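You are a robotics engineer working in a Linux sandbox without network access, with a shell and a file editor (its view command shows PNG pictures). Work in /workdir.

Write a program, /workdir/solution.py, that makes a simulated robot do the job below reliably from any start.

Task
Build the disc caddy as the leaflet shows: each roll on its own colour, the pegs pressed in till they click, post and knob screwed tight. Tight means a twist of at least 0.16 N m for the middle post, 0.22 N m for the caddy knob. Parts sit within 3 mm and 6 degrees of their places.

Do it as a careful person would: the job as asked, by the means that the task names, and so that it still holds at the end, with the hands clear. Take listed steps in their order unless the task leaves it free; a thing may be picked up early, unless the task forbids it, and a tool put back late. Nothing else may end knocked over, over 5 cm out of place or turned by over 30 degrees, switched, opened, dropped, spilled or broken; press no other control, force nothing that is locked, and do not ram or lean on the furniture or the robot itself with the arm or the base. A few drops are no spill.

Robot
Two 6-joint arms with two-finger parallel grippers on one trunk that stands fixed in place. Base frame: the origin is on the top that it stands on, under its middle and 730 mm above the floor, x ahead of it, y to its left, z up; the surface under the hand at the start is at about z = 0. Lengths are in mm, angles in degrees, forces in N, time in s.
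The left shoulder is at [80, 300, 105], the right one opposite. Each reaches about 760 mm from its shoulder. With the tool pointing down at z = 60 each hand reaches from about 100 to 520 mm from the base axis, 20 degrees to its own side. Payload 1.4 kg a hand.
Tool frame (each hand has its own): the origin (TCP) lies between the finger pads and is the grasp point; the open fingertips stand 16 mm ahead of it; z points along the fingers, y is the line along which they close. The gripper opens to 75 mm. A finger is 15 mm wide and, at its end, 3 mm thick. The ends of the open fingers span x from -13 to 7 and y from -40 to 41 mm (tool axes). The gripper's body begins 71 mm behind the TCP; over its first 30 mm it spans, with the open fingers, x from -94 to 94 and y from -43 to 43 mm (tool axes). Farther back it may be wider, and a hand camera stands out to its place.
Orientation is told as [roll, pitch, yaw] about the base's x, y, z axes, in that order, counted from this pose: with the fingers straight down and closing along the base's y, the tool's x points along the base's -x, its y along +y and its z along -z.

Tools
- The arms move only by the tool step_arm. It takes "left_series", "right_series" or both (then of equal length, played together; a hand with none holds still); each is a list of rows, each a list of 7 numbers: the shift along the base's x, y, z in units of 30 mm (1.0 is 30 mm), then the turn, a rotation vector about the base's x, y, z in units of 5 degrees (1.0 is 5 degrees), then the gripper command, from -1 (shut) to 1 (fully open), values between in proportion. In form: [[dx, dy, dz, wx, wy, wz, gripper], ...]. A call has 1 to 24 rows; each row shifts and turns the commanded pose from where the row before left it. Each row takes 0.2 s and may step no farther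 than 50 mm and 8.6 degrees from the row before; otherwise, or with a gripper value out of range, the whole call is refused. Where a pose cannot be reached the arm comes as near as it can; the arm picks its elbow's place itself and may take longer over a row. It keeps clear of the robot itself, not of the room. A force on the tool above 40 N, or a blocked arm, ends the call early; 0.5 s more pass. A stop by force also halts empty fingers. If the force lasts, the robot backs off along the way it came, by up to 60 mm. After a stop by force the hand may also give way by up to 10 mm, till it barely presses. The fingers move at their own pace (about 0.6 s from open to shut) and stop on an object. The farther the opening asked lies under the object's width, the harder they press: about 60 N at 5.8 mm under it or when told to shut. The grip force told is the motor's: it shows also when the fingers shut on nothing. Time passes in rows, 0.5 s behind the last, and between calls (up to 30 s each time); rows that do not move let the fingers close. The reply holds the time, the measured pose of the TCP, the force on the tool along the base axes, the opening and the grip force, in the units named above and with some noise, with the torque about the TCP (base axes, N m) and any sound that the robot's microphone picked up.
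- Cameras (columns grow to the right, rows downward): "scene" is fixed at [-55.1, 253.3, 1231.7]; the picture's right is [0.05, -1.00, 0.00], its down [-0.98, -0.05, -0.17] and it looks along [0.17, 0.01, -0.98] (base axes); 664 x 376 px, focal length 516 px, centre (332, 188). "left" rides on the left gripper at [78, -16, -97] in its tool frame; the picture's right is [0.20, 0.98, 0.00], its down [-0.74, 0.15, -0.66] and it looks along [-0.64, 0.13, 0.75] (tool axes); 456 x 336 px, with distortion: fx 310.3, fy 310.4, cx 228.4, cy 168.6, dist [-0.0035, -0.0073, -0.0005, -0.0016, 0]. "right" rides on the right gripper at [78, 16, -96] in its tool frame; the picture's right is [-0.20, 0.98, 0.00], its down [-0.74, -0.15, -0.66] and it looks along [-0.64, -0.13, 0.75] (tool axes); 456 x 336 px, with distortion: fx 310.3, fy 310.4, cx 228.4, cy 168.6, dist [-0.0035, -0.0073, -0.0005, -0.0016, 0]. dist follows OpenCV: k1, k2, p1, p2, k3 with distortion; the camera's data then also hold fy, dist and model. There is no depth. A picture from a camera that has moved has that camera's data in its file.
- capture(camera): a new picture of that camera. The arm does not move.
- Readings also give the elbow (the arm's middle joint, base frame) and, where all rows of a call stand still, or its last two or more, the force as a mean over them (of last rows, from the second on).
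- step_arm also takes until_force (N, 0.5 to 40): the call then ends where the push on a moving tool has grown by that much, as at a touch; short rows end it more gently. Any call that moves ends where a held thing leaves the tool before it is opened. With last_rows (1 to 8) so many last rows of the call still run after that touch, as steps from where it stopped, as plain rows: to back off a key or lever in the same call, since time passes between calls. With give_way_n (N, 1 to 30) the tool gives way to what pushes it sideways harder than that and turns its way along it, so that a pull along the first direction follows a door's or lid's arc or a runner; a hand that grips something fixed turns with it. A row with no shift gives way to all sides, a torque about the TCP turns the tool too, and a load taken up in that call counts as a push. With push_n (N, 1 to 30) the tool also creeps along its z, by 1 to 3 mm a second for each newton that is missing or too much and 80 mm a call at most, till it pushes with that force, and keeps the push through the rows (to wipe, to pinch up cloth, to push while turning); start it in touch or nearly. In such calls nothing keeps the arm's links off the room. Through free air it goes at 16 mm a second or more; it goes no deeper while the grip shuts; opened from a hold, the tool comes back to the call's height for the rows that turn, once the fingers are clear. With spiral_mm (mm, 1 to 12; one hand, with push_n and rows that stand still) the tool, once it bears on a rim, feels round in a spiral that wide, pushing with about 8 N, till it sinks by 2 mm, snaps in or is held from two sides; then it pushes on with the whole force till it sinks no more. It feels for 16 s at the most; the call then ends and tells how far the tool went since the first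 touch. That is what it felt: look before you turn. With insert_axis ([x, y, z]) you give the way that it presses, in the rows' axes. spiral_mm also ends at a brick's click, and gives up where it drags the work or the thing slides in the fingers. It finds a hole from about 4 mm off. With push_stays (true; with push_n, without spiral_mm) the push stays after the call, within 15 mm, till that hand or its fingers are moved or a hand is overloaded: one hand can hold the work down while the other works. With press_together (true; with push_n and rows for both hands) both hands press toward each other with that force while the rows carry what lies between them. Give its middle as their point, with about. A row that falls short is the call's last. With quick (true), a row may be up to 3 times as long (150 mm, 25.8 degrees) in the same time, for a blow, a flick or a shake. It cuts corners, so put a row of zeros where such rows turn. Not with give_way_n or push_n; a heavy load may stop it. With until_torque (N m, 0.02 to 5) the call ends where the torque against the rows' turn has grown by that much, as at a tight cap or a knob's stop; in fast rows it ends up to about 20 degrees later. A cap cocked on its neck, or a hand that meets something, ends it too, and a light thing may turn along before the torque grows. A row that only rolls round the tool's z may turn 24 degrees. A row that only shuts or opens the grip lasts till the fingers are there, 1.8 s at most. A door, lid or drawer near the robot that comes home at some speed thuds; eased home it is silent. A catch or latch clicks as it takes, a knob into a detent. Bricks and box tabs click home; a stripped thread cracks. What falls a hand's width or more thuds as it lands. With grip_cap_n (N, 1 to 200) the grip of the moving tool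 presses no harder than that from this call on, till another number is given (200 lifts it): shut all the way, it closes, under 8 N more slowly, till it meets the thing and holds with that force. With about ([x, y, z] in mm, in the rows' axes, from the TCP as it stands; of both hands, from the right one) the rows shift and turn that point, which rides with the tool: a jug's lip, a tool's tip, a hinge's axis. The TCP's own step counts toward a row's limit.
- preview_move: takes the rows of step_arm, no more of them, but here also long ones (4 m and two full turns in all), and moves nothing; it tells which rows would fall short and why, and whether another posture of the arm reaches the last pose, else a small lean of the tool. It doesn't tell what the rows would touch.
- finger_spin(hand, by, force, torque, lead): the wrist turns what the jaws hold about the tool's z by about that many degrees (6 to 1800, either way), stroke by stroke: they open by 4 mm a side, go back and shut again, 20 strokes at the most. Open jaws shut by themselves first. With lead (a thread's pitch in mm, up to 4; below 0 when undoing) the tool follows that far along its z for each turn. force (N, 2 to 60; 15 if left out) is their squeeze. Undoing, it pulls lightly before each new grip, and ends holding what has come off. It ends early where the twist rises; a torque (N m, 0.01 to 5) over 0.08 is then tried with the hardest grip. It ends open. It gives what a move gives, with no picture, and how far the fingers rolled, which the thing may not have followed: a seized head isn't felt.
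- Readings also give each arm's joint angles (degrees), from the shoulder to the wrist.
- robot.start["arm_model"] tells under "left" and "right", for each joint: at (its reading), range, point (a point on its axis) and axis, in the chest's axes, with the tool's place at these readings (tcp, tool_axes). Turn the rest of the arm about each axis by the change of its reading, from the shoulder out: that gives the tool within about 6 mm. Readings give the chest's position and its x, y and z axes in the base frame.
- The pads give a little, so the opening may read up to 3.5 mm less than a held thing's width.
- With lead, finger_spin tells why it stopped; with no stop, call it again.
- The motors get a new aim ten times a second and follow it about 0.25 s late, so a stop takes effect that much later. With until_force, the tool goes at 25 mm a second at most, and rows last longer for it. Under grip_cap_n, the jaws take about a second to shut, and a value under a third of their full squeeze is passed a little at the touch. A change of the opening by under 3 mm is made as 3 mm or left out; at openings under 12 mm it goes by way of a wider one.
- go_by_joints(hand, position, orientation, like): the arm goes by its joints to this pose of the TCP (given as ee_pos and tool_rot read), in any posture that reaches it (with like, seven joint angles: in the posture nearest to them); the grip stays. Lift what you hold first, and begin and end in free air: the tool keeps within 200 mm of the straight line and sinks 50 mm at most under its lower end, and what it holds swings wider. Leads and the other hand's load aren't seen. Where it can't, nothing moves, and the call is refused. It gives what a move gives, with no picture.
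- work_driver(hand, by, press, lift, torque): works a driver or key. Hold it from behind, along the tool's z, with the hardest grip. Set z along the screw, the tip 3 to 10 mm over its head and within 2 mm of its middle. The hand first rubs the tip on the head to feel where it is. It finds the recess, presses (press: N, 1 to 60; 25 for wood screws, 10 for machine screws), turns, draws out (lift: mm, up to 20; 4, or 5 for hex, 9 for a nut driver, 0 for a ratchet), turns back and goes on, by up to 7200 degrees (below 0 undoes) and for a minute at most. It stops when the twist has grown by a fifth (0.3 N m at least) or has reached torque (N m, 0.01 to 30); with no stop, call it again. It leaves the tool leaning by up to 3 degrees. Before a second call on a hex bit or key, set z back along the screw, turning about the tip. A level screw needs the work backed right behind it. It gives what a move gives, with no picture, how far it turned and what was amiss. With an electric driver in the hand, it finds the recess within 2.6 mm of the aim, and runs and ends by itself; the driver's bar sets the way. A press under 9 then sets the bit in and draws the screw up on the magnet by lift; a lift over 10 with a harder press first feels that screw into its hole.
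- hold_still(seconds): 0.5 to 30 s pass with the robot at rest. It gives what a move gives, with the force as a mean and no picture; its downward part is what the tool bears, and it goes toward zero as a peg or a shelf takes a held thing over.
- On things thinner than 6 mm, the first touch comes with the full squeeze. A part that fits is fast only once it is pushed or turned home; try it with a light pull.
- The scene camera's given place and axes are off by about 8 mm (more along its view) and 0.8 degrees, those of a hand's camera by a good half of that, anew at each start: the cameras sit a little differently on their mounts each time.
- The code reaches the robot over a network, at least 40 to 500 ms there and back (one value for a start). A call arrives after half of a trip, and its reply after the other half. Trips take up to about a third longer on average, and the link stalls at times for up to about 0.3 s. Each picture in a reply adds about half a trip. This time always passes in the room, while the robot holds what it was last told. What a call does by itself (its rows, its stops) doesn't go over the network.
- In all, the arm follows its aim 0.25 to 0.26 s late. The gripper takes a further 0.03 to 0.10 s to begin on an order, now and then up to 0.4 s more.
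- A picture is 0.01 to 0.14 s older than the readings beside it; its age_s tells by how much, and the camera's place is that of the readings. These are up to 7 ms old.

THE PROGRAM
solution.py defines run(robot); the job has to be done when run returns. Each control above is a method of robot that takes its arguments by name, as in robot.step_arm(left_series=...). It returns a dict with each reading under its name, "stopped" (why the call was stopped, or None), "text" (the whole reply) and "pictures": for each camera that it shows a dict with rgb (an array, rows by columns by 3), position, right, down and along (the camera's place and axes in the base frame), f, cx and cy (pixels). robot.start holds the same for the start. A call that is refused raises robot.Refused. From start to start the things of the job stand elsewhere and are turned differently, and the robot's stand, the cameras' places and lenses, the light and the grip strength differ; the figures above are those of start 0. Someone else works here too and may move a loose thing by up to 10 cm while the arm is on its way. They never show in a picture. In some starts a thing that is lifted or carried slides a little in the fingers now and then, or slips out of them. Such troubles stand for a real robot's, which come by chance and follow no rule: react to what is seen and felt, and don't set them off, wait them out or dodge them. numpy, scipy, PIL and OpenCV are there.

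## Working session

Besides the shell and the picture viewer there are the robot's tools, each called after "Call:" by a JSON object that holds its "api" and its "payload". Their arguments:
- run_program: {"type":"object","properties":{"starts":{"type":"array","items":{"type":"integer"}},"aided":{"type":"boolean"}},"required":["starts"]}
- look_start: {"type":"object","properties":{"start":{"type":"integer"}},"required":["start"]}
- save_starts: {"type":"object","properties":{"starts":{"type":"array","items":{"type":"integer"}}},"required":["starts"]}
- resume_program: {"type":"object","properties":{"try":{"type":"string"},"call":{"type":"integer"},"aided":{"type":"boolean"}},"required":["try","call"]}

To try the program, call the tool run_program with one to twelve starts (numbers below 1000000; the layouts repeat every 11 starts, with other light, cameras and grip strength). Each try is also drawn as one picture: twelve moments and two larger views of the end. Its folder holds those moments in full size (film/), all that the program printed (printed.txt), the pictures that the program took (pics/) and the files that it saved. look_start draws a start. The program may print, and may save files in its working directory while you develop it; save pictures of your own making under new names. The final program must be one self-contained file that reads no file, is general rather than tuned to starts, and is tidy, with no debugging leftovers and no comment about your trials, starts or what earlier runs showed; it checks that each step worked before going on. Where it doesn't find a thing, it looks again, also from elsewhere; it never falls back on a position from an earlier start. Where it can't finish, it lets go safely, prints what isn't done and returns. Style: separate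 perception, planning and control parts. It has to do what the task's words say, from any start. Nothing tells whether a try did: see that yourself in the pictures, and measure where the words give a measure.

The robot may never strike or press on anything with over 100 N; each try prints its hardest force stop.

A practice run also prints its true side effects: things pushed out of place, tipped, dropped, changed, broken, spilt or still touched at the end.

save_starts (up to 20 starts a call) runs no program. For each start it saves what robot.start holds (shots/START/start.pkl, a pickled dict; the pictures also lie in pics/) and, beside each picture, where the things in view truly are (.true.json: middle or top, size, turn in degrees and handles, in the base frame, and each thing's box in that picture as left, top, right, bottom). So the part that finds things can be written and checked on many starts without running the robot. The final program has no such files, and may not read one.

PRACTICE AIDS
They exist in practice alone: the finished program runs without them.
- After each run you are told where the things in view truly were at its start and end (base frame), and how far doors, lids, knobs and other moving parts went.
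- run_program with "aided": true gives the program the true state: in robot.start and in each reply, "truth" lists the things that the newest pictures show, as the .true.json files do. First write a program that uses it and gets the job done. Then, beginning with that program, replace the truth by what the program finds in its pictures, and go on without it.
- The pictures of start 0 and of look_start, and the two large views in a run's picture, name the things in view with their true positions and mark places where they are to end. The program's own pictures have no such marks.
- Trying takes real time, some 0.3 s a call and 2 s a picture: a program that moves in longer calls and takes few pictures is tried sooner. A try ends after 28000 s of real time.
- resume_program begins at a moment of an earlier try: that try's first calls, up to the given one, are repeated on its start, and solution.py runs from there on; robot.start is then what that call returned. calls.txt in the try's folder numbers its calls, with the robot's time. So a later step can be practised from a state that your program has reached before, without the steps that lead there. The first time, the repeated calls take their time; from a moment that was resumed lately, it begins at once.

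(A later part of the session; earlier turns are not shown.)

```bash
cd /workdir && cat src/35_world* src/50_planning*
```

```text
# ======================================================================================
# Perception: what stands where
# ======================================================================================

FOUND = 0.3


@dataclass(eq=False)
class Thing:
    shape: Shape
    pose: np.ndarray = None

    @property
    def position(self):
        return self.pose[:3, 3]

    @property
    def cylinders(self):
        """Upright cylinders (x, y, radius, top) round the thing."""
        x, y, radius, _, top = self.shape.bulk.T
        tops = carry(self.pose, np.c_[x, y, top])
        return np.c_[tops[:, :2], radius, tops[:, 2]]


@dataclass(eq=False)
class Part(Thing):
    """A part of the kit, with its place on the base. A peg also has its place in the rack."""
    kind: Kind = None
    seat: np.ndarray = None
    hole: np.ndarray = None
    mounted: bool = False

    @staticmethod
    def of(kind, seat, hole=None):
        return Part(kind.shape, None, kind, np.array(seat, float), hole)


def standing(spot, yaw=0.0):
    return pose_of((spot[0], spot[1], 0), rot_z(yaw))


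def levelled(pose):
    return standing(pose[:3, 3], heading(pose[:3, 0]))


def spots_round(point, reach):
    return table_spots(point[:2] - reach, point[:2] + reach + 1, 2.5)


def find_mount(view, mount, opening):
    """Where the camera sits on the hand, from the fingers' outline in its picture."""
    shape, view = finger_shape(opening), view.seen_from(mount)
    starts = [pose_of(mount[:3, :2] @ shift) for shift in itertools.product((0, -7, 7), repeat=2)]
    fit = max((fit_pose(view, shape, np.eye(4), [6, 6, 6, 0.02, 0.02, 0.02], reaches=(16, 12, 8, 5, 3, 2, 2),
                        start=start) for start in starts), key=lambda fit: fit.support)
    return shifted(mount, -fit.pose[:3, 3])


def search_base(views, filled=()):
    """The likeliest level pose of the base, and its score."""
    spots = table_spots(TABLE_LOW, TABLE_HIGH, 5)
    centres = spots[np.argsort(-sifted_scores(views, BASE_EDGE, spots))[:250]]
    headings = np.arange(0, 360, 6.0)
    centres, headings = np.repeat(centres, len(headings), 0), np.tile(headings, len(centres))
    scores = probe_scores(views, base_probe(filled), centres, headings)
    return standing(centres[scores.argmax()], headings[scores.argmax()]), float(scores.max())


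def search_rack(views, holes, free):
    """The likeliest pose of the rack with pegs in these holes, and its score."""
    spots = table_spots(TABLE_LOW, TABLE_HIGH, 2.5)
    pegs = sifted_scores(views, PEG.probe.lifted(RACK_HOLES[0][2]), spots) * free(spots)
    pegs = cv2.dilate(pegs.reshape(len(np.unique(spots[:, 0])), -1).astype(np.float32), np.ones((2, 2)))
    padded, best = np.pad(pegs, 40), (None, 0.0)
    for yaw in range(0, 360, 2):
        corners = np.round(np.array(holes) @ rot_z(yaw).T / 2.5).astype(int) + 40
        total = sum(padded[i:i + pegs.shape[0], j:j + pegs.shape[1]] for i, j, _ in corners) / len(holes)
        if total.max() > best[1]:
            best = standing(spots[total.argmax()] - 1.25, yaw), float(total.max())
    return best


def sight_base(view):
    """The base's pose in the axes of a camera whose own pose is only roughly known, or None."""
    pose, score = search_base([view])
    fit = fit_pose(view, BASE_SHAPE, pose, [30, 30, 30, 6, 6, 6], reaches=(20, 14, 10, 6, 4, 3, 2, 2))
    return inverse(view.pose) @ fit.pose if score > 0.2 and fit.support > 0.6 else None


def find_cast(views, base):
    """The camera's colour cast, from the empty pockets."""
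    casts = []
    for view, (colour, centre) in itertools.product(views, POCKETS.items()):
        pixels = view.project(carry(base, [centre + polar(12, angle) + BASE_TOP * UP for angle in range(0, 360, 45)]))
        casts += list(view.tones(pixels[view.shows(pixels)]) - TONES[colour])
    return np.median(casts, axis=0)


class World:
    """The kit as last seen. A part that is in the hand, or has not been found, has no pose."""

    def __init__(self, overview):
        self.room = Room(overview)
        self.base, self.rack = Thing(BASE_SHAPE), Thing(RACK_SHAPE)
        self.post = Part.of(POST, BASE_TOP * UP)
        self.rolls = {colour: Part.of(ROLLS[colour], POCKETS[colour] + BASE_TOP * UP) for colour in COLOURS}
        self.pegs = [Part.of(PEG, socket + (SOCKET_TOP - 10) * UP, hole) for socket, hole in zip(SOCKETS, RACK_HOLES)]
        self.lid, self.collar, self.knob = Part.of(LID, 114 * UP), Part.of(COLLAR, 140 * UP), Part.of(KNOB, 156 * UP)

    @property
    def parts(self):
        return [*self.rolls.values(), self.post, self.lid, self.collar, self.knob, *self.pegs]

    def things(self, *but):
        return [thing for thing in (self.base, self.rack, *self.parts) if thing.pose is not None and thing not in but]

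    def cylinders(self, *but):
        return np.vstack([np.zeros((0, 4))] + [thing.cylinders for thing in self.things(*but)])

    def free(self, spots, *but):
        """Which spots of the table are not taken by a known thing or by the robot."""
        free = np.ones(len(spots), bool)
        for x, y, radius, _ in [*self.cylinders(*but), *ROBOT_CYLINDERS]:
            free &= np.hypot(spots[:, 0] - x, spots[:, 1] - y) > radius + 4
        return free

    def set_base(self, pose):
        self.base.pose = levelled(pose)
        for part in self.parts:
            if part.mounted:
                part.pose = self.base.pose @ pose_of(part.seat)

    def set_rack(self, pose):
        self.rack.pose = levelled(pose)
        for peg in self.pegs:
            if peg.hole is not None:
                peg.pose = self.rack.pose @ pose_of(peg.hole)

    def search(self, views, part, spots=None):
        """Search the table for a loose part. Gives whether it was found."""
        spots = table_spots(TABLE_LOW, TABLE_HIGH, 2.5) if spots is None else spots
        spots = spots[self.free(spots, part)]
        scores = sifted_scores(views, part.kind.probe, spots)
        note("search", part.kind.name, [(*spots[k].round().tolist(), round(float(scores[k]), 2)) for k in peaks(scores, spots, 30, 2)])  # DEV
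        if len(spots) == 0 or scores.max() < FOUND:
            return False
        part.pose = standing(spots[scores.argmax()])
        return True

    def search_pegs(self, views):
        """Search the table for the rack with the pegs that are still in it."""
        pegs = [peg for peg in self.pegs if peg.hole is not None]
        pose, score = search_rack(views, [peg.hole for peg in pegs], lambda spots: self.free(spots, self.rack, *pegs))
        note("rack", pose[:3, 3], heading(pose[:3, 0]), score)  # DEV
        if score > 0.8 * FOUND:
            self.set_rack(pose)
        return score > 0.8 * FOUND

    def take_in(self, views):
        """Search a survey for all that has not been found yet."""
        for part in self.parts:
            if part.pose is None and part.hole is None:
                self.search(views, part)
        if self.rack.pose is None:
            self.search_pegs(views)
        self.room.add_leaflets(views, self.cylinders())

    def locate(self, view, part, reach=10.0):
        """Measure a loose part that is expected within reach of where it was. Gives whether it is there."""
        spots, height = spots_round(part.position, reach), part.position[2]
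        scores = probe_scores([view], part.kind.probe.lifted(height), spots)
        guess = raised(standing(spots[scores.argmax()]), height)
        fits = [fit_pose(view, part.shape, part.pose, [reach, reach, 1.2, 0.3, 0.3, 0.01], self.things(part),
                         (8, 5, 3, 2, 2), start=start) for start in (part.pose, guess)]
        fit = max(fits, key=lambda fit: fit.count)
        note("locate", part.kind.name, fit.pose[:3, 3] - part.position, round(fit.support, 2), fit.count, round(scores.max(), 2))  # DEV
        if fit.support < 0.45 or fit.count < 20:
            return None
        part.pose = raised(standing(fit.pose[:3, 3]), height)
        return fit.pose

    def locate_rack(self, view):
        """Measure the rack with its pegs. Gives whether it is there."""
        pegs = [peg for peg in self.pegs if peg.hole is not None]
        shape = RACK_SHAPE.joined((peg.shape, peg.hole) for peg in pegs)
        fit = fit_pose(view, shape, self.rack.pose, [8, 8, 1.5, 0.4, 0.4, 4], self.things(self.rack, *pegs),
                       (10, 7, 5, 3, 2, 2))
        note("rack", difference(fit.pose, self.rack.pose), round(fit.support, 2), fit.count)  # DEV
        if fit.support > 0.5:
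            self.set_rack(fit.pose)
        return fit.support > 0.5

    def locate_base(self, view, load=None):
        """Measure the base with what is on it. Gives its pose as this picture has it, or None."""
        mounted = [part for part in self.parts if part.mounted]
        shape = BASE_SHAPE.joined((part.shape, part.seat) for part in mounted)
        others = self.things(self.base, *mounted) + ([] if load is None else [load])
        fit = fit_pose(view, shape, self.base.pose, [4, 4, 1.5, 0.4, 0.4, 3], others, (8, 5, 3, 2, 2))
        note("base", difference(fit.pose, self.base.pose), round(fit.support, 2), fit.count)  # DEV
        if fit.support < 0.5 or fit.count < 60:
            return None
        self.set_base(fit.pose)
        return fit.pose

    def locate_held(self, view, tool, part, held):
        """Measure a part's pose in the tool's axes, or None. It can slide and tip between the pads."""
        fit = fit_pose(view, part.shape, tool @ held, [1.0, 0.3, 2.0, 0.3, 0.5, 0.1], self.things(part),
                       (8, 5, 3, 2, 2), frame=tool @ pose_of(PAD))
        note("held", part.kind.name, difference(inverse(tool) @ fit.pose, held), round(fit.support, 2), fit.count)  # DEV
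        return inverse(tool) @ fit.pose if fit.support > 0.4 else None


# ======================================================================================
# Planning
# ======================================================================================

NO_LOAD = np.zeros((0, 3))
ROOM_TO_TAKE, ROOM_TO_LET_GO = 16.0, 8.0


def at_height(pose, height):
    return raised(pose, height - pose[2, 3])


def load_points(shape, held):
    """Points round a held shape, in the tool's axes."""
    return carry(held, [(x, y, z) + polar(radius, angle) for x, y, radius, *heights in shape.bulk
                        for z in heights for angle in np.arange(0, 360, min(45, 600 / radius))])


def grasp_pose(kind, foot, yaw, pitch):
    """The tool with its pads on the axis of an upright part."""
    pose = tool_pose(foot + kind.grip_height * UP, yaw, pitch)
    return shifted(pose, -pose[:3, :3] @ PAD)


def joint_path(*stations):
    path = []
    for start, goal in zip(stations, stations[1:]):
        path += list(np.linspace(start, goal, int(abs(goal - start).max() / 3) + 2)[1:])
    return path


def straight_path(model, start, goal):
    """Joint readings along the straight line between two tool poses."""
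    step = difference(goal, start)
    count = int(max(length(step[:3]) / 15, length(step[3:]) / 5)) + 1
    return [model.angles(nudged(start, step * (k + 1) / count)) for k in range(count)]


def turning_path(model, start, centre, angle):
    """Joint readings for a turn about the vertical through centre."""
    angles = np.linspace(0, angle, int(abs(angle) / 4) + 2)[1:]
    return [model.angles(swung(start, centre, rot_z(part))) for part in angles]


class Planner:
    """Plans for one arm among what is known, leaving out the things in but."""

    def __init__(self, model, world, other_model, other_angles, but=()):
        self.model, self.world, self.but = model, world, but
        things = world.cylinders(*but)
        self.floor = max(POST.height, *things[:, 3], 0) + 15
        other_tool, joints, _ = other_model.chain.frames(other_angles)
        other_arm = np.linspace(joints[0], carry(other_tool, (-110, 0, -160)), 5)
        self.cylinders = np.vstack([things, ROBOT_CYLINDERS, [(x, y, 60, 900) for x, y, _ in other_arm]])

    def clearance(self, pose, points):
        """How far points in the tool's axes stay from the things, the room and the robot itself."""
        points, q = carry(pose, points), self.model.angles(pose)
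        if q is None:
            return -99.0
        shoulder, elbow = self.model.chain.frames(q)[1][1:3]
        along = np.clip((points - shoulder) @ (elbow - shoulder) / UPPER_ARM ** 2, 0, 1)[:, None]
        own = np.linalg.norm(points - shoulder - along * (elbow - shoulder), axis=1).min() - UPPER_ARM_RADIUS
        near = np.linalg.norm(self.cylinders[:, :2] - pose[:2, 3], axis=1) < self.cylinders[:, 2] + 230
        x, y, radius, top = self.cylinders[near & (self.cylinders[:, 3] > points[:, 2].min() - 40)].T[..., None]
        low = points[points[:, 2] < top.max(initial=0) + 25]
        side, over = np.hypot(low[:, 0] - x, low[:, 1] - y) - radius, low[:, 2] - top
        gaps = np.where((side > 0) & (over > 0), np.hypot(side, over), np.maximum(side, over))
        return float(min(own, gaps.min(initial=25), self.world.room.clearance(points)))

    def reachable(self, pose, margin=4.0):
        """The pose, tipped outward and untwisted about the tool's point as the wrist needs; None if out of reach."""
        axis = polar(1, self.model.bearing(pose[:3, 3]) - 90)
        for tilt in np.arange(0, 56, 1.5):
            tipped = pose_of(pose[:3, 3], turn(axis * tilt) @ pose[:3, :3])
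            q = self.model.angles(tipped)
            excess = 0 if q is None else abs(q[5]) - JOINT_RANGE[5, 1] + margin
            if excess > 0:
                tipped = tipped @ pose_of(rotation=rot_z(math.copysign(1.3 * excess + 0.5, q[5] * self.model.chain.sign)))
                q = self.model.angles(tipped)
            if joint_margin(q) >= margin:
                return tipped
        return None

    def above(self, pose, points):
        """The lowest reachable pose over this one at which the points are above all things."""
        for _ in range(12):
            tipped = self.reachable(pose)
            lack = 0 if tipped is None else self.floor - carry(tipped, points)[:, 2].min()
            if lack < 1:
                break
            pose = raised(pose, lack + 1)
        return tipped

    def gate(self, pose, points):
        """The pose over this one that is above all things, or else the highest that needs little tipping."""
        options = itertools.chain([self.above(pose, points)],
                                  (self.reachable(raised(pose, height)) for height in range(150, 0, -15)))
        return next((option for option in options
                     if option is not None and length(difference(option, pose)[3:]) < 33), pose)

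    def upright_path(self, pose, start, goal):
        """Joint readings on the vertical through a pose from one height of the tool to another."""
        heights = np.linspace(start, goal, int(abs(goal - start) / 12) + 2)[1:]
        poses = [self.reachable(at_height(pose, height), 2.0) for height in heights]
        return [None if pose is None else self.model.angles(pose) for pose in poses]

    def crossing(self, first, last, points):
        """A short path of joint readings between two high poses that keeps well clear, else the clearest, or None."""
        ground, model = self.model.chain.foot * [1, 1, 0], self.model
        stations = [model.angles(first), model.angles(last)]

        @functools.cache
        def room(one, other):
            path = joint_path(stations[one], stations[other])[::2]
            return min(self.clearance(model.tool(q), points) for q in path)

        if room(0, 1) > 12:
            return joint_path(*stations)
        vias = [self.above(tool_pose(ground + polar(reach, bearing) + self.floor * UP, bearing), points)
                for bearing in range(-90, 91, 20) for reach in (210, 290)]
        stations += [model.angles(via) for via in vias if via is not None]
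        chains = [(0, *stops, 1) for count in range(3) for stops in itertools.permutations(range(2, len(stations)), count)]
        chains.sort(key=lambda chain: sum(length((stations[i] - stations[k]) * [2, 1, 1, 0.5, 0.5, 0.3]) + 10
                                          for i, k in zip(chain, chain[1:])))
        for wanted in (12, 6, 1):
            for chain in chains:
                if all(room(*edge) > wanted for edge in zip(chain, chain[1:])):
                    return joint_path(*(stations[k] for k in chain))
        return None

    def route(self, start, goal, load=NO_LOAD):
        """Three legs of joint readings: up from start, across above the things, and down to goal. Or None."""
        points = np.vstack([hand_points(FULL_OPENING, 12), load])
        first, last = self.gate(start, points), self.gate(goal, points)
        across = self.crossing(first, last, points)
        if across is None:
            return None
        return (self.upright_path(start, start[2, 3], first[2, 3]) if first[2, 3] > start[2, 3] + 1 else [], across,
                self.upright_path(goal, last[2, 3], goal[2, 3]) if last[2, 3] > goal[2, 3] + 1 else [])

    def overhead(self, spot, yaw, pitch, margin=25.0):
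        """A pose with the fingers above all things at a spot, or None if it is too close to anything."""
        pose = self.reachable(tool_pose((spot[0], spot[1], self.floor + margin), yaw, pitch))
        clear = pose is not None and self.clearance(pose, hand_points(FULL_OPENING)) > margin - 10
        return pose if clear else None

    def viewing_pose(self, lens, foot, height, yaw):
        """A pose above all things, facing along yaw if it can, from which the camera sees a whole part."""
        view, hand = copy.copy(lens), hand_points(FULL_OPENING)
        for swing, distance in itertools.product((0, -35, 35, -70, 70, -110, 110, 180), range(0, 200, 15)):
            pose = self.above(tool_pose(foot - polar(distance, yaw + swing), yaw + swing), hand)
            if pose is not None:
                view.pose = pose @ self.model.mount
                pixels = view.project(foot + np.outer([0, height], UP))
                if pixels[:, 1].min() > 50 and abs(pixels - view.centre).max() < 150 and self.clearance(pose, hand) > 8:
                    return pose
        return None

    def parking_pose(self):
        """High up, and swung outward as far as the room allows."""
        foot, sign = self.model.chain.foot, self.model.chain.sign
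        poses = [self.reachable(tool_pose(foot + polar(190, sign * bearing) + 160 * UP, sign * bearing, 20))
                 for bearing in range(45, -30, -5)]
        return next((pose for pose in poses if self.clearance(pose, hand_points(FULL_OPENING)) > 25), poses[-1])

    def survey_poses(self, lens, count, spots=None):
        """Poses from which the hand's camera sees the spots, or the table round this arm, from two sides."""
        foot, room = self.model.chain.foot, self.world.room
        if spots is None:
            spots = table_spots((50, room.right), (520, room.left - 40), 30)
            spots = spots[(np.linalg.norm(spots - foot[:2], axis=1) < 600) & self.world.free(spots, *self.world.things())]
        options, view = [], copy.copy(lens)
        for bearing, reach, yaw, pitch in itertools.product(range(-90, 91, 15), (190, 260), range(-100, 101, 50), (0, 14)):
            pose = self.overhead(foot + polar(reach, bearing), bearing + yaw, pitch) if reach < 200 or pitch else None
            if pose is not None:
                view.pose = pose @ self.model.mount
                ends = [np.c_[spots, np.full(len(spots), z)] for z in (0, 70)]
                seen = np.all([view.shows(view.project(points), 20) for points in ends], axis=0)
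                distance = np.linalg.norm(ends[0] - view.eye, axis=1)
                options.append((pose, seen * np.clip(1.6 - distance / 560, 0, 1)))
        chosen, need = [], np.ones(len(spots))
        while options and len(chosen) < count:
            pose, gain = options.pop(int(np.argmax([gain @ need for _, gain in options])))
            chosen.append(pose)
            need *= 1 - 0.8 * gain
        return sorted(chosen, key=lambda pose: self.model.bearing(pose[:3, 3]))

    def calibration_poses(self, centre, count):
        """Poses as unlike as can be, from which the camera sees the whole base between the open fingers."""
        model, bearing, options = self.model, self.model.bearing(centre), []
        for yaw, distance, pitch in itertools.product(range(-90, 91, 15), range(50, 351, 25), (0, 15, 30)):
            spot = centre - polar(distance, bearing + yaw)
            pose = self.overhead(spot, bearing + yaw, pitch) if spot[0] < centre[0] + 20 else None
            if pose is not None:
                x, y, depth = carry(inverse(pose @ model.mount), centre + BASE_TOP * UP)
                if abs(x / depth) < 0.25 and -0.3 < y / depth < -0.05:
                    options.append((model.angles(pose), pose, depth))
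        options = [option for option in options if option[2] < min(depth for *_, depth in options) + 110]
        chosen = [min(options, key=lambda option: abs(option[0][5]) + option[2])] if options else []
        while 0 < len(chosen) < count:
            chosen.append(max(options, key=lambda option: min(
                length((option[0] - other[0]) * [1, 1, 1, 1, 1, 0.4]) for other in chosen)))
        return [pose for _, pose, _ in sorted(chosen, key=lambda option: option[0][5])]

    def grasp_merit(self, kind, foot, yaw, pitch, rise, room):
        """How good it is to hold a part so at a place and to move it straight up by rise; below 0 if it cannot be."""
        pose = grasp_pose(kind, foot, yaw, pitch)
        margin = min(self.model.margin(raised(pose, height)) for height in (0, rise)) - 2.5
        if margin < 0:
            return -1.0
        clearance = self.clearance(pose, hand_points(kind.grip_width + room, 5)) - 2
        if clearance < 0:
            return -1.0
        eye, middle = carry(pose, self.model.mount[:3, 3]), foot + np.outer([0.05, 0.3, 0.6], kind.height * UP)
        hidden = np.any([thing.shape.blocks(thing.pose, middle, eye, 3) for thing in self.world.things(*self.but)], axis=0)
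        twist = abs(yaw - self.model.bearing(foot))
        return 20 + min(clearance, 12) + min(margin, 6) - 4 * np.mean(hidden) - twist / 30

    def best_yaw(self, kind, foot, pitch, rise, room):
        """The merit and the yaw of the best way to hold a part at a place."""
        yaws = self.model.bearing(foot) + np.arange(-130, 131, 5.0)
        return max((self.grasp_merit(kind, foot, yaw, pitch, rise, room), yaw) for yaw in yaws)

    def widest_stroke(self, kind, foot, pitch):
        """The first and the last yaw of the widest clockwise turn that the hand can give a part."""
        yaws = self.model.bearing(foot) + np.arange(105, -106, -7.5)
        runs = [list(run) for free, run in itertools.groupby(
            yaws, lambda yaw: self.grasp_merit(kind, foot, yaw, pitch, 2, ROOM_TO_TAKE) > 0) if free]
        return max(((run[0], run[-1]) for run in runs), key=lambda ends: ends[0] - ends[1], default=(0, 0))

    def best_pitch(self, kind, start, goal):
        """The pitch of the fingers with which a part is best taken from start to goal, or None."""
        merits = [min(self.best_yaw(kind, start, pitch, 15, ROOM_TO_TAKE)[0],
                      self.best_yaw(kind, goal, pitch, kind.entry + 5, ROOM_TO_LET_GO)[0])
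                  for pitch in kind.pitches]
        note("pitch merits", kind.name, np.array(merits))  # DEV
        ranks = [merit - 1.5 * k if merit > 0 else -99 for k, merit in enumerate(merits)]
        return kind.pitches[int(np.argmax(ranks))] if max(merits) > 0 else None
```

```bash
cd /workdir && cat src/60_control* src/70_job*; cat dev.py devba.py show.py t22.py
```

```text
# ======================================================================================
# Control
# ======================================================================================

class Trouble(Exception):
    """A step did not go as planned."""


class Arm:
    """One arm, moved in terms of where its tool truly is."""

    FRICTION_BAND = np.array([0.22, 0.33, 0.28, 0.28, 0.24, 0.3])

    def __init__(self, robot, side):
        self.robot, self.side, self.reading = robot, side, robot.start
        self.chain = Chain(side)
        first = View(robot.start["pictures"][side])
        self.model = ArmModel(self.chain, find_mount(first, inverse(self.read_pose) @ first.pose, self.opening))
        self.lens = self.masked(first, 0.0)
        self.calibrated = False
        self.cast = np.zeros(3)
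        self.jaw = 1.0
        self.lead = np.zeros(6)

    def read(self, name):
        return np.array(self.reading[f"{self.side}_{name}"], float)

    @property
    def read_pose(self):
        rotation = Rotation.from_euler("xyz", self.read("tool_rot"), degrees=True).as_matrix()
        return pose_of(self.read("ee_pos"), rotation @ TOOL_DOWN)

    @property
    def angles(self):
        return self.chain.inverse(self.read_pose)

    @property
    def tool(self):
        return self.model.tool(self.angles)

    @property
    def opening(self):
        return float(self.read("opening"))

    def masked(self, view, opening):
        view = view.seen_from(self.model.mount)
        view.hide(corners.reshape(8, 3) for corners in hand_sections(opening, HAND_BOXES[:1]))
        return view

    def look(self):
        view = self.masked(View(self.robot.capture(camera=self.side)["pictures"][self.side]), self.opening)
        view.angles, view.cast = self.angles, self.cast
        view.pose = self.model.camera(view.angles)
        return view

    def send(self, steps, **options):
        """Play steps (shift in mm, turn in degrees). Gives the reason for an early end, or None."""
        rows = [[*map(float, np.asarray(step) / [30, 30, 30, 5, 5, 5]), self.jaw] for step in steps]
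        for first in range(0, len(rows), 24):
            self.reading = self.robot.step_arm(**{f"{self.side}_series": rows[first:first + 24]}, **options)
            if self.reading["stopped"]:
                break
        return self.reading["stopped"]

    def follow(self, path, pace=40.0, rest=0, **options):
        """Go through joint readings at up to pace mm a row, each joint's aim leading by its friction band."""
        if any(q is None for q in path):
            raise Trouble("a pose is out of reach")
        path = np.array([self.angles, *path])
        aims, lead = [path[0] + self.lead], self.lead
        for before, after in zip(path, path[1:]):
            lead = np.clip(lead + 0.7 * (after - before), -self.FRICTION_BAND, self.FRICTION_BAND)
            aims.append(after + lead)
        poses = [self.chain.forward(q) for q in aims]
        steps = [difference(after, before) for before, after in zip(poses, poses[1:])]
        run = np.cumsum([0] + [max(length(step[:3]) / pace, length(step[3:]) / min(pace / 2, 8)) + 1e-6
                               for step in steps])
        for count in itertools.count(1):
            speeds = np.minimum(1, np.minimum(np.arange(1, count + 1) / 2, np.arange(count, 0, -1) / 2.5))
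            if speeds.sum() >= run[-1]:
                break
        stops = np.r_[0, np.cumsum(speeds)] * run[-1] / speeds.sum()
        poses = [self.chain.forward(q) for q in np.array([np.interp(stops, run, q) for q in np.array(aims).T]).T]
        steps = [difference(after, before) for before, after in zip(poses, poses[1:])]
        stopped = self.send(steps + [np.zeros(6)] * rest, **options)
        self.lead = np.clip(aims[-1] - self.angles, -self.FRICTION_BAND, self.FRICTION_BAND)
        return stopped

    def glide(self, goal, pace=25.0, **options):
        """Go straight to a pose."""
        return self.follow(straight_path(self.model, self.tool, goal), pace, **options)

    def settle(self, goal, point=(0, 0, 0), tolerance=0.6, tries=8):
        """Correct the pose until a point of the tool is within tolerance across. Gives what is left."""
        for attempt in range(tries + 1):
            miss = carry(goal, point) - carry(self.tool, point)
            turned = length(difference(goal, self.tool)[3:])
            note('  settle', miss, round(turned, 2))  # DEV
            if attempt == tries or length(miss[:2]) < tolerance and abs(miss[2]) < tolerance + 0.7 and turned < 0.8:
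                return length(miss[:2])
            if self.glide(goal) or attempt > 0 and self.read("ft_force")[2] > 16 and miss[2] < -3:
                raise Trouble("the hand is held back")

    def travel(self, legs):
        if legs is None:
            raise Trouble("no clear way to a pose")
        for leg in filter(None, legs):
            stopped = self.follow(leg, rest=1)
            if stopped:
                raise Trouble(f"stopped on the way: {stopped}")

    def set_jaws(self, opening, **options):
        self.jaw = float(np.clip(2 * opening / FULL_OPENING - 1, -1, 1))
        self.send([np.zeros(6)], **options)


# ======================================================================================
# The job
# ======================================================================================

GUARD = 22.0


class Job:
    def __init__(self, robot):
        self.arms = [Arm(robot, side) for side in ("left", "right")]
        self.world = World(View(robot.start["pictures"]["scene"]))

    def planner(self, arm, *but):
        other = self.arms[self.arms.index(arm) - 1]
        return Planner(arm.model, self.world, other.model, other.angles, but)

    def go(self, arm, goal, load=NO_LOAD):
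        arm.travel(self.planner(arm).route(arm.tool, goal, load))

    def park(self, arm):
        self.go(arm, self.planner(arm).parking_pose())

    def views_from(self, arm, poses):
        views = []
        for pose in poses:
            self.go(arm, pose)
            views.append(arm.look())
        return views

    def survey(self, arm):
        """Look over the table, calibrate the arm on the base, and find the parts."""
        arm.set_jaws(0)
        views = self.views_from(arm, self.planner(arm).survey_poses(arm.lens, 10))
        base, score = max((search_base([view]) for view in views), key=lambda found: found[1])
        note("base", base[:3, 3], score)  # DEV
        arm.set_jaws(FULL_OPENING)
        close_views = self.views_from(arm, self.planner(arm).calibration_poses(base[:3, 3], 8))
        sightings = [(view.angles, sight_base(view)) for view in close_views]
        sightings = [sighting for sighting in sightings if sighting[1] is not None]
        arm.model, base, misfits = arm.model.calibrated(sightings)
        note("calibrated", arm.model.errors, base[:3, 3], misfits)  # DEV
        self.world.set_base(base)
        for view in views + close_views:
            view.pose = arm.model.camera(view.angles)
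        arm.cast = find_cast(close_views, base)
        for view in views + close_views:
            view.cast = arm.cast
        self.world.take_in(views + close_views[::3])

    def sight(self, arm, part, reach):
        seen = self.world.locate(arm.look(), part, reach)
        if seen is None:
            raise Trouble(f"the {part.kind.name} is not where it was")
        return seen

    def pick(self, arm, part, pitch):
        """Grip a part where it stands. Gives its pose in the tool's axes."""
        kind, planner = part.kind, self.planner(arm, part)
        _, yaw = planner.best_yaw(kind, part.position, pitch, 15, ROOM_TO_TAKE)
        arm.set_jaws(kind.grip_width + ROOM_TO_TAKE, grip_cap_n=kind.squeeze)
        self.go(arm, planner.viewing_pose(arm.lens, part.position, kind.height, yaw))
        if part.hole is None:
            foot = self.sight(arm, part, 14)[:3, 3]
        else:
            self.world.locate_rack(arm.look())
            foot = part.position
        self.go(arm, planner.reachable(raised(grasp_pose(kind, foot, yaw, pitch), kind.height - kind.grip_height + 18)))
        grasp = grasp_pose(kind, self.sight(arm, part, 8)[:3, 3], yaw, pitch)
        if arm.follow(planner.upright_path(grasp, arm.tool[2, 3], grasp[2, 3]), 20, rest=1, until_force=GUARD):
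            raise Trouble("the fingers met something")
        for _ in range(3):
            seen = self.sight(arm, part, 5)
            grasp = grasp_pose(kind, seen[:3, 3], yaw, pitch)
            miss = carry(grasp, PAD) - carry(arm.tool, PAD)
            note("grasp miss", miss, difference(grasp, arm.tool)[3:])  # DEV
            arm.settle(grasp, PAD, 0.9, 3)
            if length(miss) < 3:
                break
        held = inverse(arm.tool) @ seen
        arm.set_jaws(0)
        note("opening", arm.opening, arm.read("finger_force"), "held", held[:3, 3], (inverse(arm.tool) @ seen)[:3, 3])  # DEV
        axis = unit(held[:3, 2] * [1, 0, 1])
        held = pose_of(held[:3, 3] * [1, 0, 1], np.c_[np.cross([0, 1, 0], axis), [0, 1, 0], axis])
        part.pose = part.hole = None
        arm.glide(raised(arm.tool, 15), 12)
        return held

    def aim(self, arm, part, held, base, yaw, gap):
        """The tool pose that holds a part gap above its seat."""
        foot = base @ pose_of(part.seat + gap * UP)
        tool = foot @ inverse(held)
        return swung(tool, foot[:3, 3], turn(foot[:3, 2] * (yaw + 90 - heading(tool[:3, 1]))))

    def align(self, arm, part, held, yaw, gap):
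        view = arm.look()
        held = self.world.locate_held(view, arm.tool, part, held)
        base = self.world.locate_base(view, Thing(part.shape, arm.tool @ held))
        goal = self.aim(arm, part, held, base, yaw, gap)
        note("align miss", carry(goal, held[:3, 3]) - carry(arm.tool, held[:3, 3]), difference(goal, arm.tool)[3:])  # DEV
        return held, base, goal

    def bring(self, arm, part, held, pitch, yaw=None):
        kind = part.kind
        planner = self.planner(arm)
        seat = carry(self.world.base.pose, part.seat)
        if yaw is None:
            _, yaw = planner.best_yaw(kind, seat, pitch, kind.entry + 5, ROOM_TO_LET_GO)
        self.go(arm, planner.reachable(self.aim(arm, part, held, self.world.base.pose, yaw, kind.entry + 45)),
                load_points(part.shape, held))
        held, base, goal = self.align(arm, part, held, yaw, kind.entry + 5)
        arm.follow(planner.upright_path(goal, arm.tool[2, 3], goal[2, 3]), 20, rest=1)
        held, base, goal = self.align(arm, part, held, yaw, kind.entry + 3)
        left = arm.settle(goal, held[:3, 3])
        note("settled", left, inverse(base @ pose_of(part.seat)) @ arm.tool @ held[:, 3])  # DEV
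        return held, base, yaw


import glob, pickle, sys, json
for f in sorted(glob.glob('/workdir/src/*.py')): exec(compile(open(f).read(),f,'exec'))
from mont import montage, bgr
np.set_printoptions(precision=2,suppress=True,linewidth=170)
def draw(view,items,scale=2,crop=None,gain=1):
    im=cv2.resize(np.clip(view.rgb[:,:,::-1]*gain,0,255).astype(np.uint8),None,fx=scale,fy=scale,interpolation=cv2.INTER_CUBIC)
    for k,it in enumerate(items):
        px=it if isinstance(it,np.ndarray) else outline(view,it[0],it[1],spacing=max(1.5,6/scale)).pixels
        for u in px: cv2.circle(im,tuple(np.round((u+.5)*scale-.5).astype(int)),0 if scale<3 else 1,[(0,0,255),(0,255,0),(255,255,0),(255,0,255)][k%4],-1)
    if crop is not None:
        c,w,h=crop; c=(np.array(c)*scale).astype(int); im=cv2.copyMakeBorder(im,h,h,w,w,0)[max(c[1]+h//2,0):,max(c[0]+w//2,0):][:h,:w]
    return im
def load_views(run):
    start,LOG=pickle.load(open(f'/workdir/runs/{run}/log.pkl','rb')); V={}; last=None
    files=sorted(f for f in glob.glob(f'/workdir/runs/{run}/pics/*.png') if not f.split('/')[-1].startswith('000'))
    files.sort(key=lambda f:int(f.split('/')[-1].split('_')[0])); files=files[len(files)-sum(e['kind']=='capture' for e in LOG):]
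    for e in LOG:
        if e['kind']=='capture': last=e
        if e['kind']=='view':
            side=e['side']; m=dict(last['meta'][side]); m['rgb']=cv2.imread(files[last['pic']-1])[:,:,::-1]
            v=View(m,e['mount']); v.hide(c.reshape(8,3) for c in hand_sections(e['opening'],HAND_BOXES[:1])); v.angles=e['angles']; v.pose=e['pose']; v.e=e; v.n=last['n']; v.index=e['pic']; V[e['pic']]=v
    return start,LOG,V
def note(*a): print(*a)
def load_ck(run,name,n=None):
    class U(pickle.Unpickler):
        def persistent_load(s,n): return globals()[n]
    job,extra=U(open(f'/workdir/runs/{run}/ck_{name}.pkl','rb')).load()
    kinds={k.name:k for k in [POST,PEG,LID,COLLAR,KNOB,*ROLLS.values()]}
    for p in job.world.parts: p.kind=kinds[p.kind.name]; p.shape=p.kind.shape
    job.world.base.shape=BASE_SHAPE; job.world.rack.shape=RACK_SHAPE
    return job,extra
exec(open('/workdir/dev.py').read())
CH={h:Chain(h) for h in('left','right')}
def read_tool(r,h): return pose_of(r[h+'_ee_pos'],Rotation.from_euler('xyz',r[h+'_tool_rot'],degrees=True).as_matrix()@TOOL_DOWN)
def mount_of(start,h): return inverse(read_tool(start,h))@told_camera_pose(start['pictures'][h])
def hulldist(view,piece,pose,px):
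    p=view.project(carry(pose,piece.points)); ring=cv2.convexHull(p.astype(np.float32),returnPoints=False).ravel()
    a=p[ring]; e=np.roll(a,-1,0)-a; ok=np.linalg.norm(e,axis=1)>.02; a=a[ok]; n=unit(e[ok][:,::-1]*[1,-1])
    return (px@n.T-(a*n).sum(1)).max(1)
def measure(view,shape,pose,reach,others=()):
    l=outline(view,shape,pose,others,spacing=2.5); g,s=nearest_edges(view,l,reach); ok=s>6
    px=l.pixels+l.normals*g[:,None]
    return [(k,px[ok&(l.piece==k)]) for k in np.unique(l.piece[ok])]
def resid(view,shape,pose,m): return np.concatenate([hulldist(view,shape.pieces[k],pose,px) for k,px in m]) if m else np.zeros(0)
def true_tool(h,q,th):
    ch=CH[h]; return ch.forward(q+th[:6]+np.r_[0,th[6:10],0]*(ch.weight_torques(q)-[0,0,0,0,0,0]))
def true_cam(h,q,th,mount): return true_tool(h,q,th)@nudged(mount,th[10:16])
def solve(views,build,D,sig,reaches,nuis=(.3,.3,.3,.1,.1,.1),verbose=True,w0=.15):
    """build(D,i)->(campose,focal scale,[(shape,pose)]); D dict, sig dict of prior sigmas"""
    D=dict(D); D0=dict(D); names=list(sig); n=len(names); N=[np.zeros(6) for v in views]; f0=[v.focal.copy() for v in views]
    def setup(i,DD,dn):
        cp,fs,items=build(DD,i); views[i].pose=nudged(cp,dn); views[i].focal=f0[i]*fs; return items
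    for reach in reaches:
        H=np.zeros((n+6*len(views),)*2); b=np.zeros(len(H)); allr=[]
        for i,v in enumerate(views):
            items=setup(i,D,N[i]); M=[measure(v,s,p,reach) for s,p in items]
            def f(DD,dn): 
                it=setup(i,DD,dn); return np.concatenate([resid(v,s,p,m) for (s,p),m in zip(it,M)])
            r=f(D,N[i]); allr.append(r)
            J=np.array([(f(dict(D,**{k:D[k]+.02}),N[i])-r)/.02 for k in names]+[(f(D,N[i]+e*.02)-r)/.02 for e in np.eye(6)]).T
            w=w0/.09/(1+(r/(reach/4))**2); ix=np.r_[:n,n+6*i:n+6*i+6]
            H[np.ix_(ix,ix)]+=J.T@(J*w[:,None]); b[ix]-=J.T@(w*r)
        pr=np.r_[[sig[k] for k in names],np.ravel(np.broadcast_to(nuis,(len(views),6)))]**-2.; cur=np.r_[[D[k]-D0[k] for k in names],np.ravel(N)]
        x=np.linalg.solve(H+np.diag(pr),b-pr*cur); sd=np.sqrt(np.diag(np.linalg.inv(H+np.diag(pr))))
        for k,d in zip(names,x): D[k]+=d
        N=[a+d for a,d in zip(N,x[n:].reshape(-1,6))]
    for i in range(len(views)): setup(i,D,N[i])
    if verbose: print(' '.join(f'{k}={D[k]:.2f}({s:.2f})' for k,s in zip(names,sd)),'| med',np.median(abs(np.concatenate(allr))).round(3),'nuis',np.std(N,0))
    solve.N=np.array(N)
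    return D
exec(open('/workdir/dev.py').read())
run=sys.argv[1]; pics=[int(x) for x in sys.argv[2].split(',')]; scale=float(sys.argv[3]) if len(sys.argv)>3 else 1; cols=int(sys.argv[4]) if len(sys.argv)>4 else 3
start,LOG,V=load_views(run)
SH={x.name:x.shape for x in [POST,PEG,LID,COLLAR,KNOB,*ROLLS.values()]}; SH['base']=BASE_SHAPE; SH['rack']=RACK_SHAPE
ims=[]
for p in pics:
    v=V[p]; F={}
    for e in LOG:
        if e['kind']=='fit' and e['pic']==p and (e['name'] not in F or e['count']>F[e['name']]['count'] or e['name']=='base'): F[e['name']]=e
    items=[]
    for e in F.values(): v.pose=e['cam']; items.append(e['px'].astype(float))
    ims.append(draw(v,items if len(sys.argv)<6 else [],scale,gain=1.4))
montage(ims,'tmp/a.png',cols=cols,labels=pics)
exec(open('/workdir/devba.py').read())
_,LOG,V=load_views('013_start1')
F={e['pic']:e for e in LOG if e['kind']=='fit' and e['name']=='base'}
ids=[1,2,3,4]; views=[V[i] for i in ids]; poses=[inverse(F[min(i,3)]['pose'] if i<4 else levelled(F[3]['pose']))@V[i].pose for i in ids]
def shape(D): return Shape([turned_piece([(D['r'],D['foot']),(D['r'],D['top'])]),turned_piece([(D['r'],D['top'])]),turned_piece([(D['r'],D['fer'])]),turned_piece([(4,D['top']),(4,D["rod"]-1.5),(2.8,D["rod"])])],[(0,0,D['r'],D['foot'],D['top']),(0,0,4,D['top'],D['rod'])])
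B=Shape([BASE_SHAPE.pieces[0]]+BASE_SHAPE.pieces[2:],BASE_SHAPE.cylinders)
poses[3]=nudged(poses[3],np.array([2.4,-2.5,-.3,-.35,-.26,-.2]))
D=solve(views,lambda D,i:(poses[i],1,[(shape(D),standing((D['x'],D['y']))),(B,np.eye(4))]),dict(x=0,y=0,r=14,foot=27,top=119,fer=43.5,rod=171),dict(x=2,y=2,r=.3,foot=5,top=5,fer=5,rod=5),(5,4,3,2,2),nuis=(2,2,2,.5,.5,.5))
print(solve.N)
montage([draw(v,[(shape(D),standing((D['x'],D['y']))),(B,np.eye(4))],2,crop=(v.project(np.array([0,0,90])),200,660),gain=1.8) for v in views],'tmp/a.png',cols=4)
```

```bash
cd /workdir && ls runs/026_start1 && grep -v settle runs/026_start1/notes.txt | cut -c1-190 | tail -48; cat runs/026_start1/printed.txt | tail -5
```

```text
calls.txt
ck_snug.pkl
film
film.png
log.pkl
notes.txt
pics
printed.txt
solution.py
[19 p6 t981] align miss [-1.4  -3.02 -2.3 ] [ 0.38 -0.63 -0.65]
[22 p6 t984] pitch 20 37.92340579793701 -52.07659420206299
[23 p6 t985] down 8 [-0.26 -0.31  9.9 ] 28 [ 4.  -1.5  6.1] [ 0.48  0.46 -0.04] 33.8
[24 p6 t986] down 5 [ 0.2  -0.48  9.79] 28 [ 1.4 -1.8  9.1] [ 0.31  0.27 -0.03] 33.9
[25 p6 t988] down 2 [ 0.45 -0.91  9.22] 28 [-0.2 -2.5 12.6] [ 0.25  0.23 -0.05] 33.9
[26 p6 t989] down 0 [ 0.99 -1.42  6.98] 28 [-1.9 -2.8 16.6] [0.27 0.17 0.02] 33.9
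[28 p7 t994] turned [ 1.18 -1.75  5.93] -50 [-3.9  0.3 12.9] [-0.38  0.16  0.09] 34.2
[28 p7 t994] z [ 1.18 -1.75  5.93] -50 [-3.9  0.3 12.9] [-0.38  0.16  0.09] 34.2
[29 p7 t995] open [ 0.33  2.32 -9.92] -51 [0.  0.1 2.5] [-0.04  0.12  0.07] 48.1
[29 p7 t995] 45.73140346457958 -59.26859653542042
[31 p8 t998] base [-0.75 -0.51 -2.26  0.75 -0.73 -0.09] 0.64 558
[31 p8 t998] knob [  0.19  -0.59 158.34] 0.3697478991596639
[34 p8 t1006] turned [-0.92 -0.68 -0.13] -58 [-3.2 -0.7 -0.6] [ 0.01 -0.04  0.11] 34.9
[38 p8 t1018] turned [-1.69 -0.97 -0.72] -59 [-2.7 -1.1 -0.6] [0.04 0.   0.08] 34.8
[44 p8 t1031] turned [-1.53 -0.   -0.13] -59 [-0.9 -0.8  0.1] [ 0.14 -0.08  0.1 ] 34.8
[47 p9 t1035] base [ 0.41  0.08 -2.22  0.75 -0.74 -0.16] 0.68 505
[47 p9 t1035] knob [  0.27  -0.5  158.36] 0.38596491228070173
[49 p9 t1042] turned [-1.27 -0.67 -1.4 ] -58 [-0.9 -0.7 -0.3] [0.05 0.   0.08] 34.8
[55 p9 t1055] turned [-1.27 -0.66  0.85] -59 [ 0.2 -0.5  0.1] [0.05 0.01 0.06] 34.9
[62 p9 t1069] turned [-1.42 -0.93 -1.37] -59 [-1.4 -1.5 -0.3] [0.06 0.02 0.11] 34.9
[65 p10 t1073] base [-0.15  0.08 -2.48  0.66 -0.69  0.14] 0.64 474
[65 p10 t1073] knob [  0.28  -0.56 158.48] 0.40350877192982454
[68 p10 t1081] turned [-1.29 -0.99 -0.62] -59 [-2.  -1.1  1.3] [ 0.01 -0.03  0.1 ] 34.8
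[73 p10 t1093] turned [-1.67  0.15 -0.67] -59 [-1.5 -0.4  0. ] [ 0.07 -0.04  0.11] 34.6
[78 p10 t1106] turned [-1.29 -1.65 -0.44] -59 [-1.3 -1.7 -0.1] [0.05 0.03 0.1 ] 34.8
[81 p11 t1110] base [ 0.02  0.33 -2.38  0.74 -0.72 -0.15] 0.66 486
[81 p11 t1110] knob [  0.34  -0.57 158.54] 0.415929203539823
[84 p11 t1118] turned [-1.32 -0.25 -0.33] -59 [-3.  -1.4  0.4] [ 0.07 -0.03  0.07] 34.9
[89 p11 t1130] turned [-0.92 -0.67  0.25] -58 [-1.9 -1.3  0. ] [ 0.06 -0.17  0.06] 34.9
[94 p11 t1143] turned [-1.1  -0.5  -0.53] -59 [-1.9 -1.9  0. ] [ 0.11 -0.15  0.04] 34.8
[97 p12 t1147] base [-0.4  -0.38 -2.43  0.69 -0.67  0.18] 0.66 498
[97 p12 t1147] knob [  0.34  -0.63 158.63] 0.4298245614035088
[100 p12 t1155] turned [-1.47 -1.13  0.14] -59 [-2.3 -0.3  0.2] [-0.06 -0.02  0.09] 34.6
[105 p12 t1167] turned [-1.26 -0.5  -0.96] -59 [-1.3 -1.8 -0.5] [0.13 0.02 0.05] 34.8
[110 p12 t1180] turned [-1.35 -1.97 -0.42] -58 [-0.8 -0.1  0.2] [ 0.1  -0.12  0.07] 34.9
[113 p13 t1184] base [ 0.23  0.81 -2.8   0.71 -0.63 -0.01] 0.64 432
[113 p13 t1184] knob [  0.19  -0.64 158.8 ] 0.5087719298245614
[116 p13 t1193] turned [-1.29 -0.58 -1.32] -59 [-1.8 -1.8 -0.3] [ 0.12 -0.21  0.07] 34.9
[123 p13 t1207] turned [-1.44 -1.6  -0.77] -58 [-0.5 -1.   1.2] [0.02 0.08 0.1 ] 34.9
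[128 p13 t1219] turned [-1.   -1.44 -1.01] -59 [-1.6 -1.6  0.9] [0.08 0.02 0.13] 34.6
[131 p14 t1224] base [ 0.05 -0.26 -2.55  0.73 -0.68 -0.01] 0.63 444
[131 p14 t1224] knob [  0.19  -0.66 160.23] 0.808695652173913
[134 p14 t1232] turned [-0.98 -0.53  0.17] -59 [-1.  -1.5 -0.2] [0.05 0.04 0.07] 34.6
[138 p14 t1244]   ! step_arm ['stopped in row 15 (left hand): the torque grew by the amount asked; the commanded pose is now the measured one']
[138 p14 t1244] turned [-1.24 -0.19 -0.03] -58 [-0.6 -0.2  0.3] [-0.01 -0.04 -0.11] 34.9
[138 p14 t1244] CHECKPOINT snug call 138
[139 p15 t1244] base [-1.37 -3.53 -0.11 -0.5  -0.34  0.1 ] 0.71 511
[139 p15 t1244] real 427.4622690677643 cpu 4.463305395
```

```bash
cd /workdir && python show.py 026_start1 5,6,7,8,14,15 1.3 3 raw && echo ok
```

```text
ok
```

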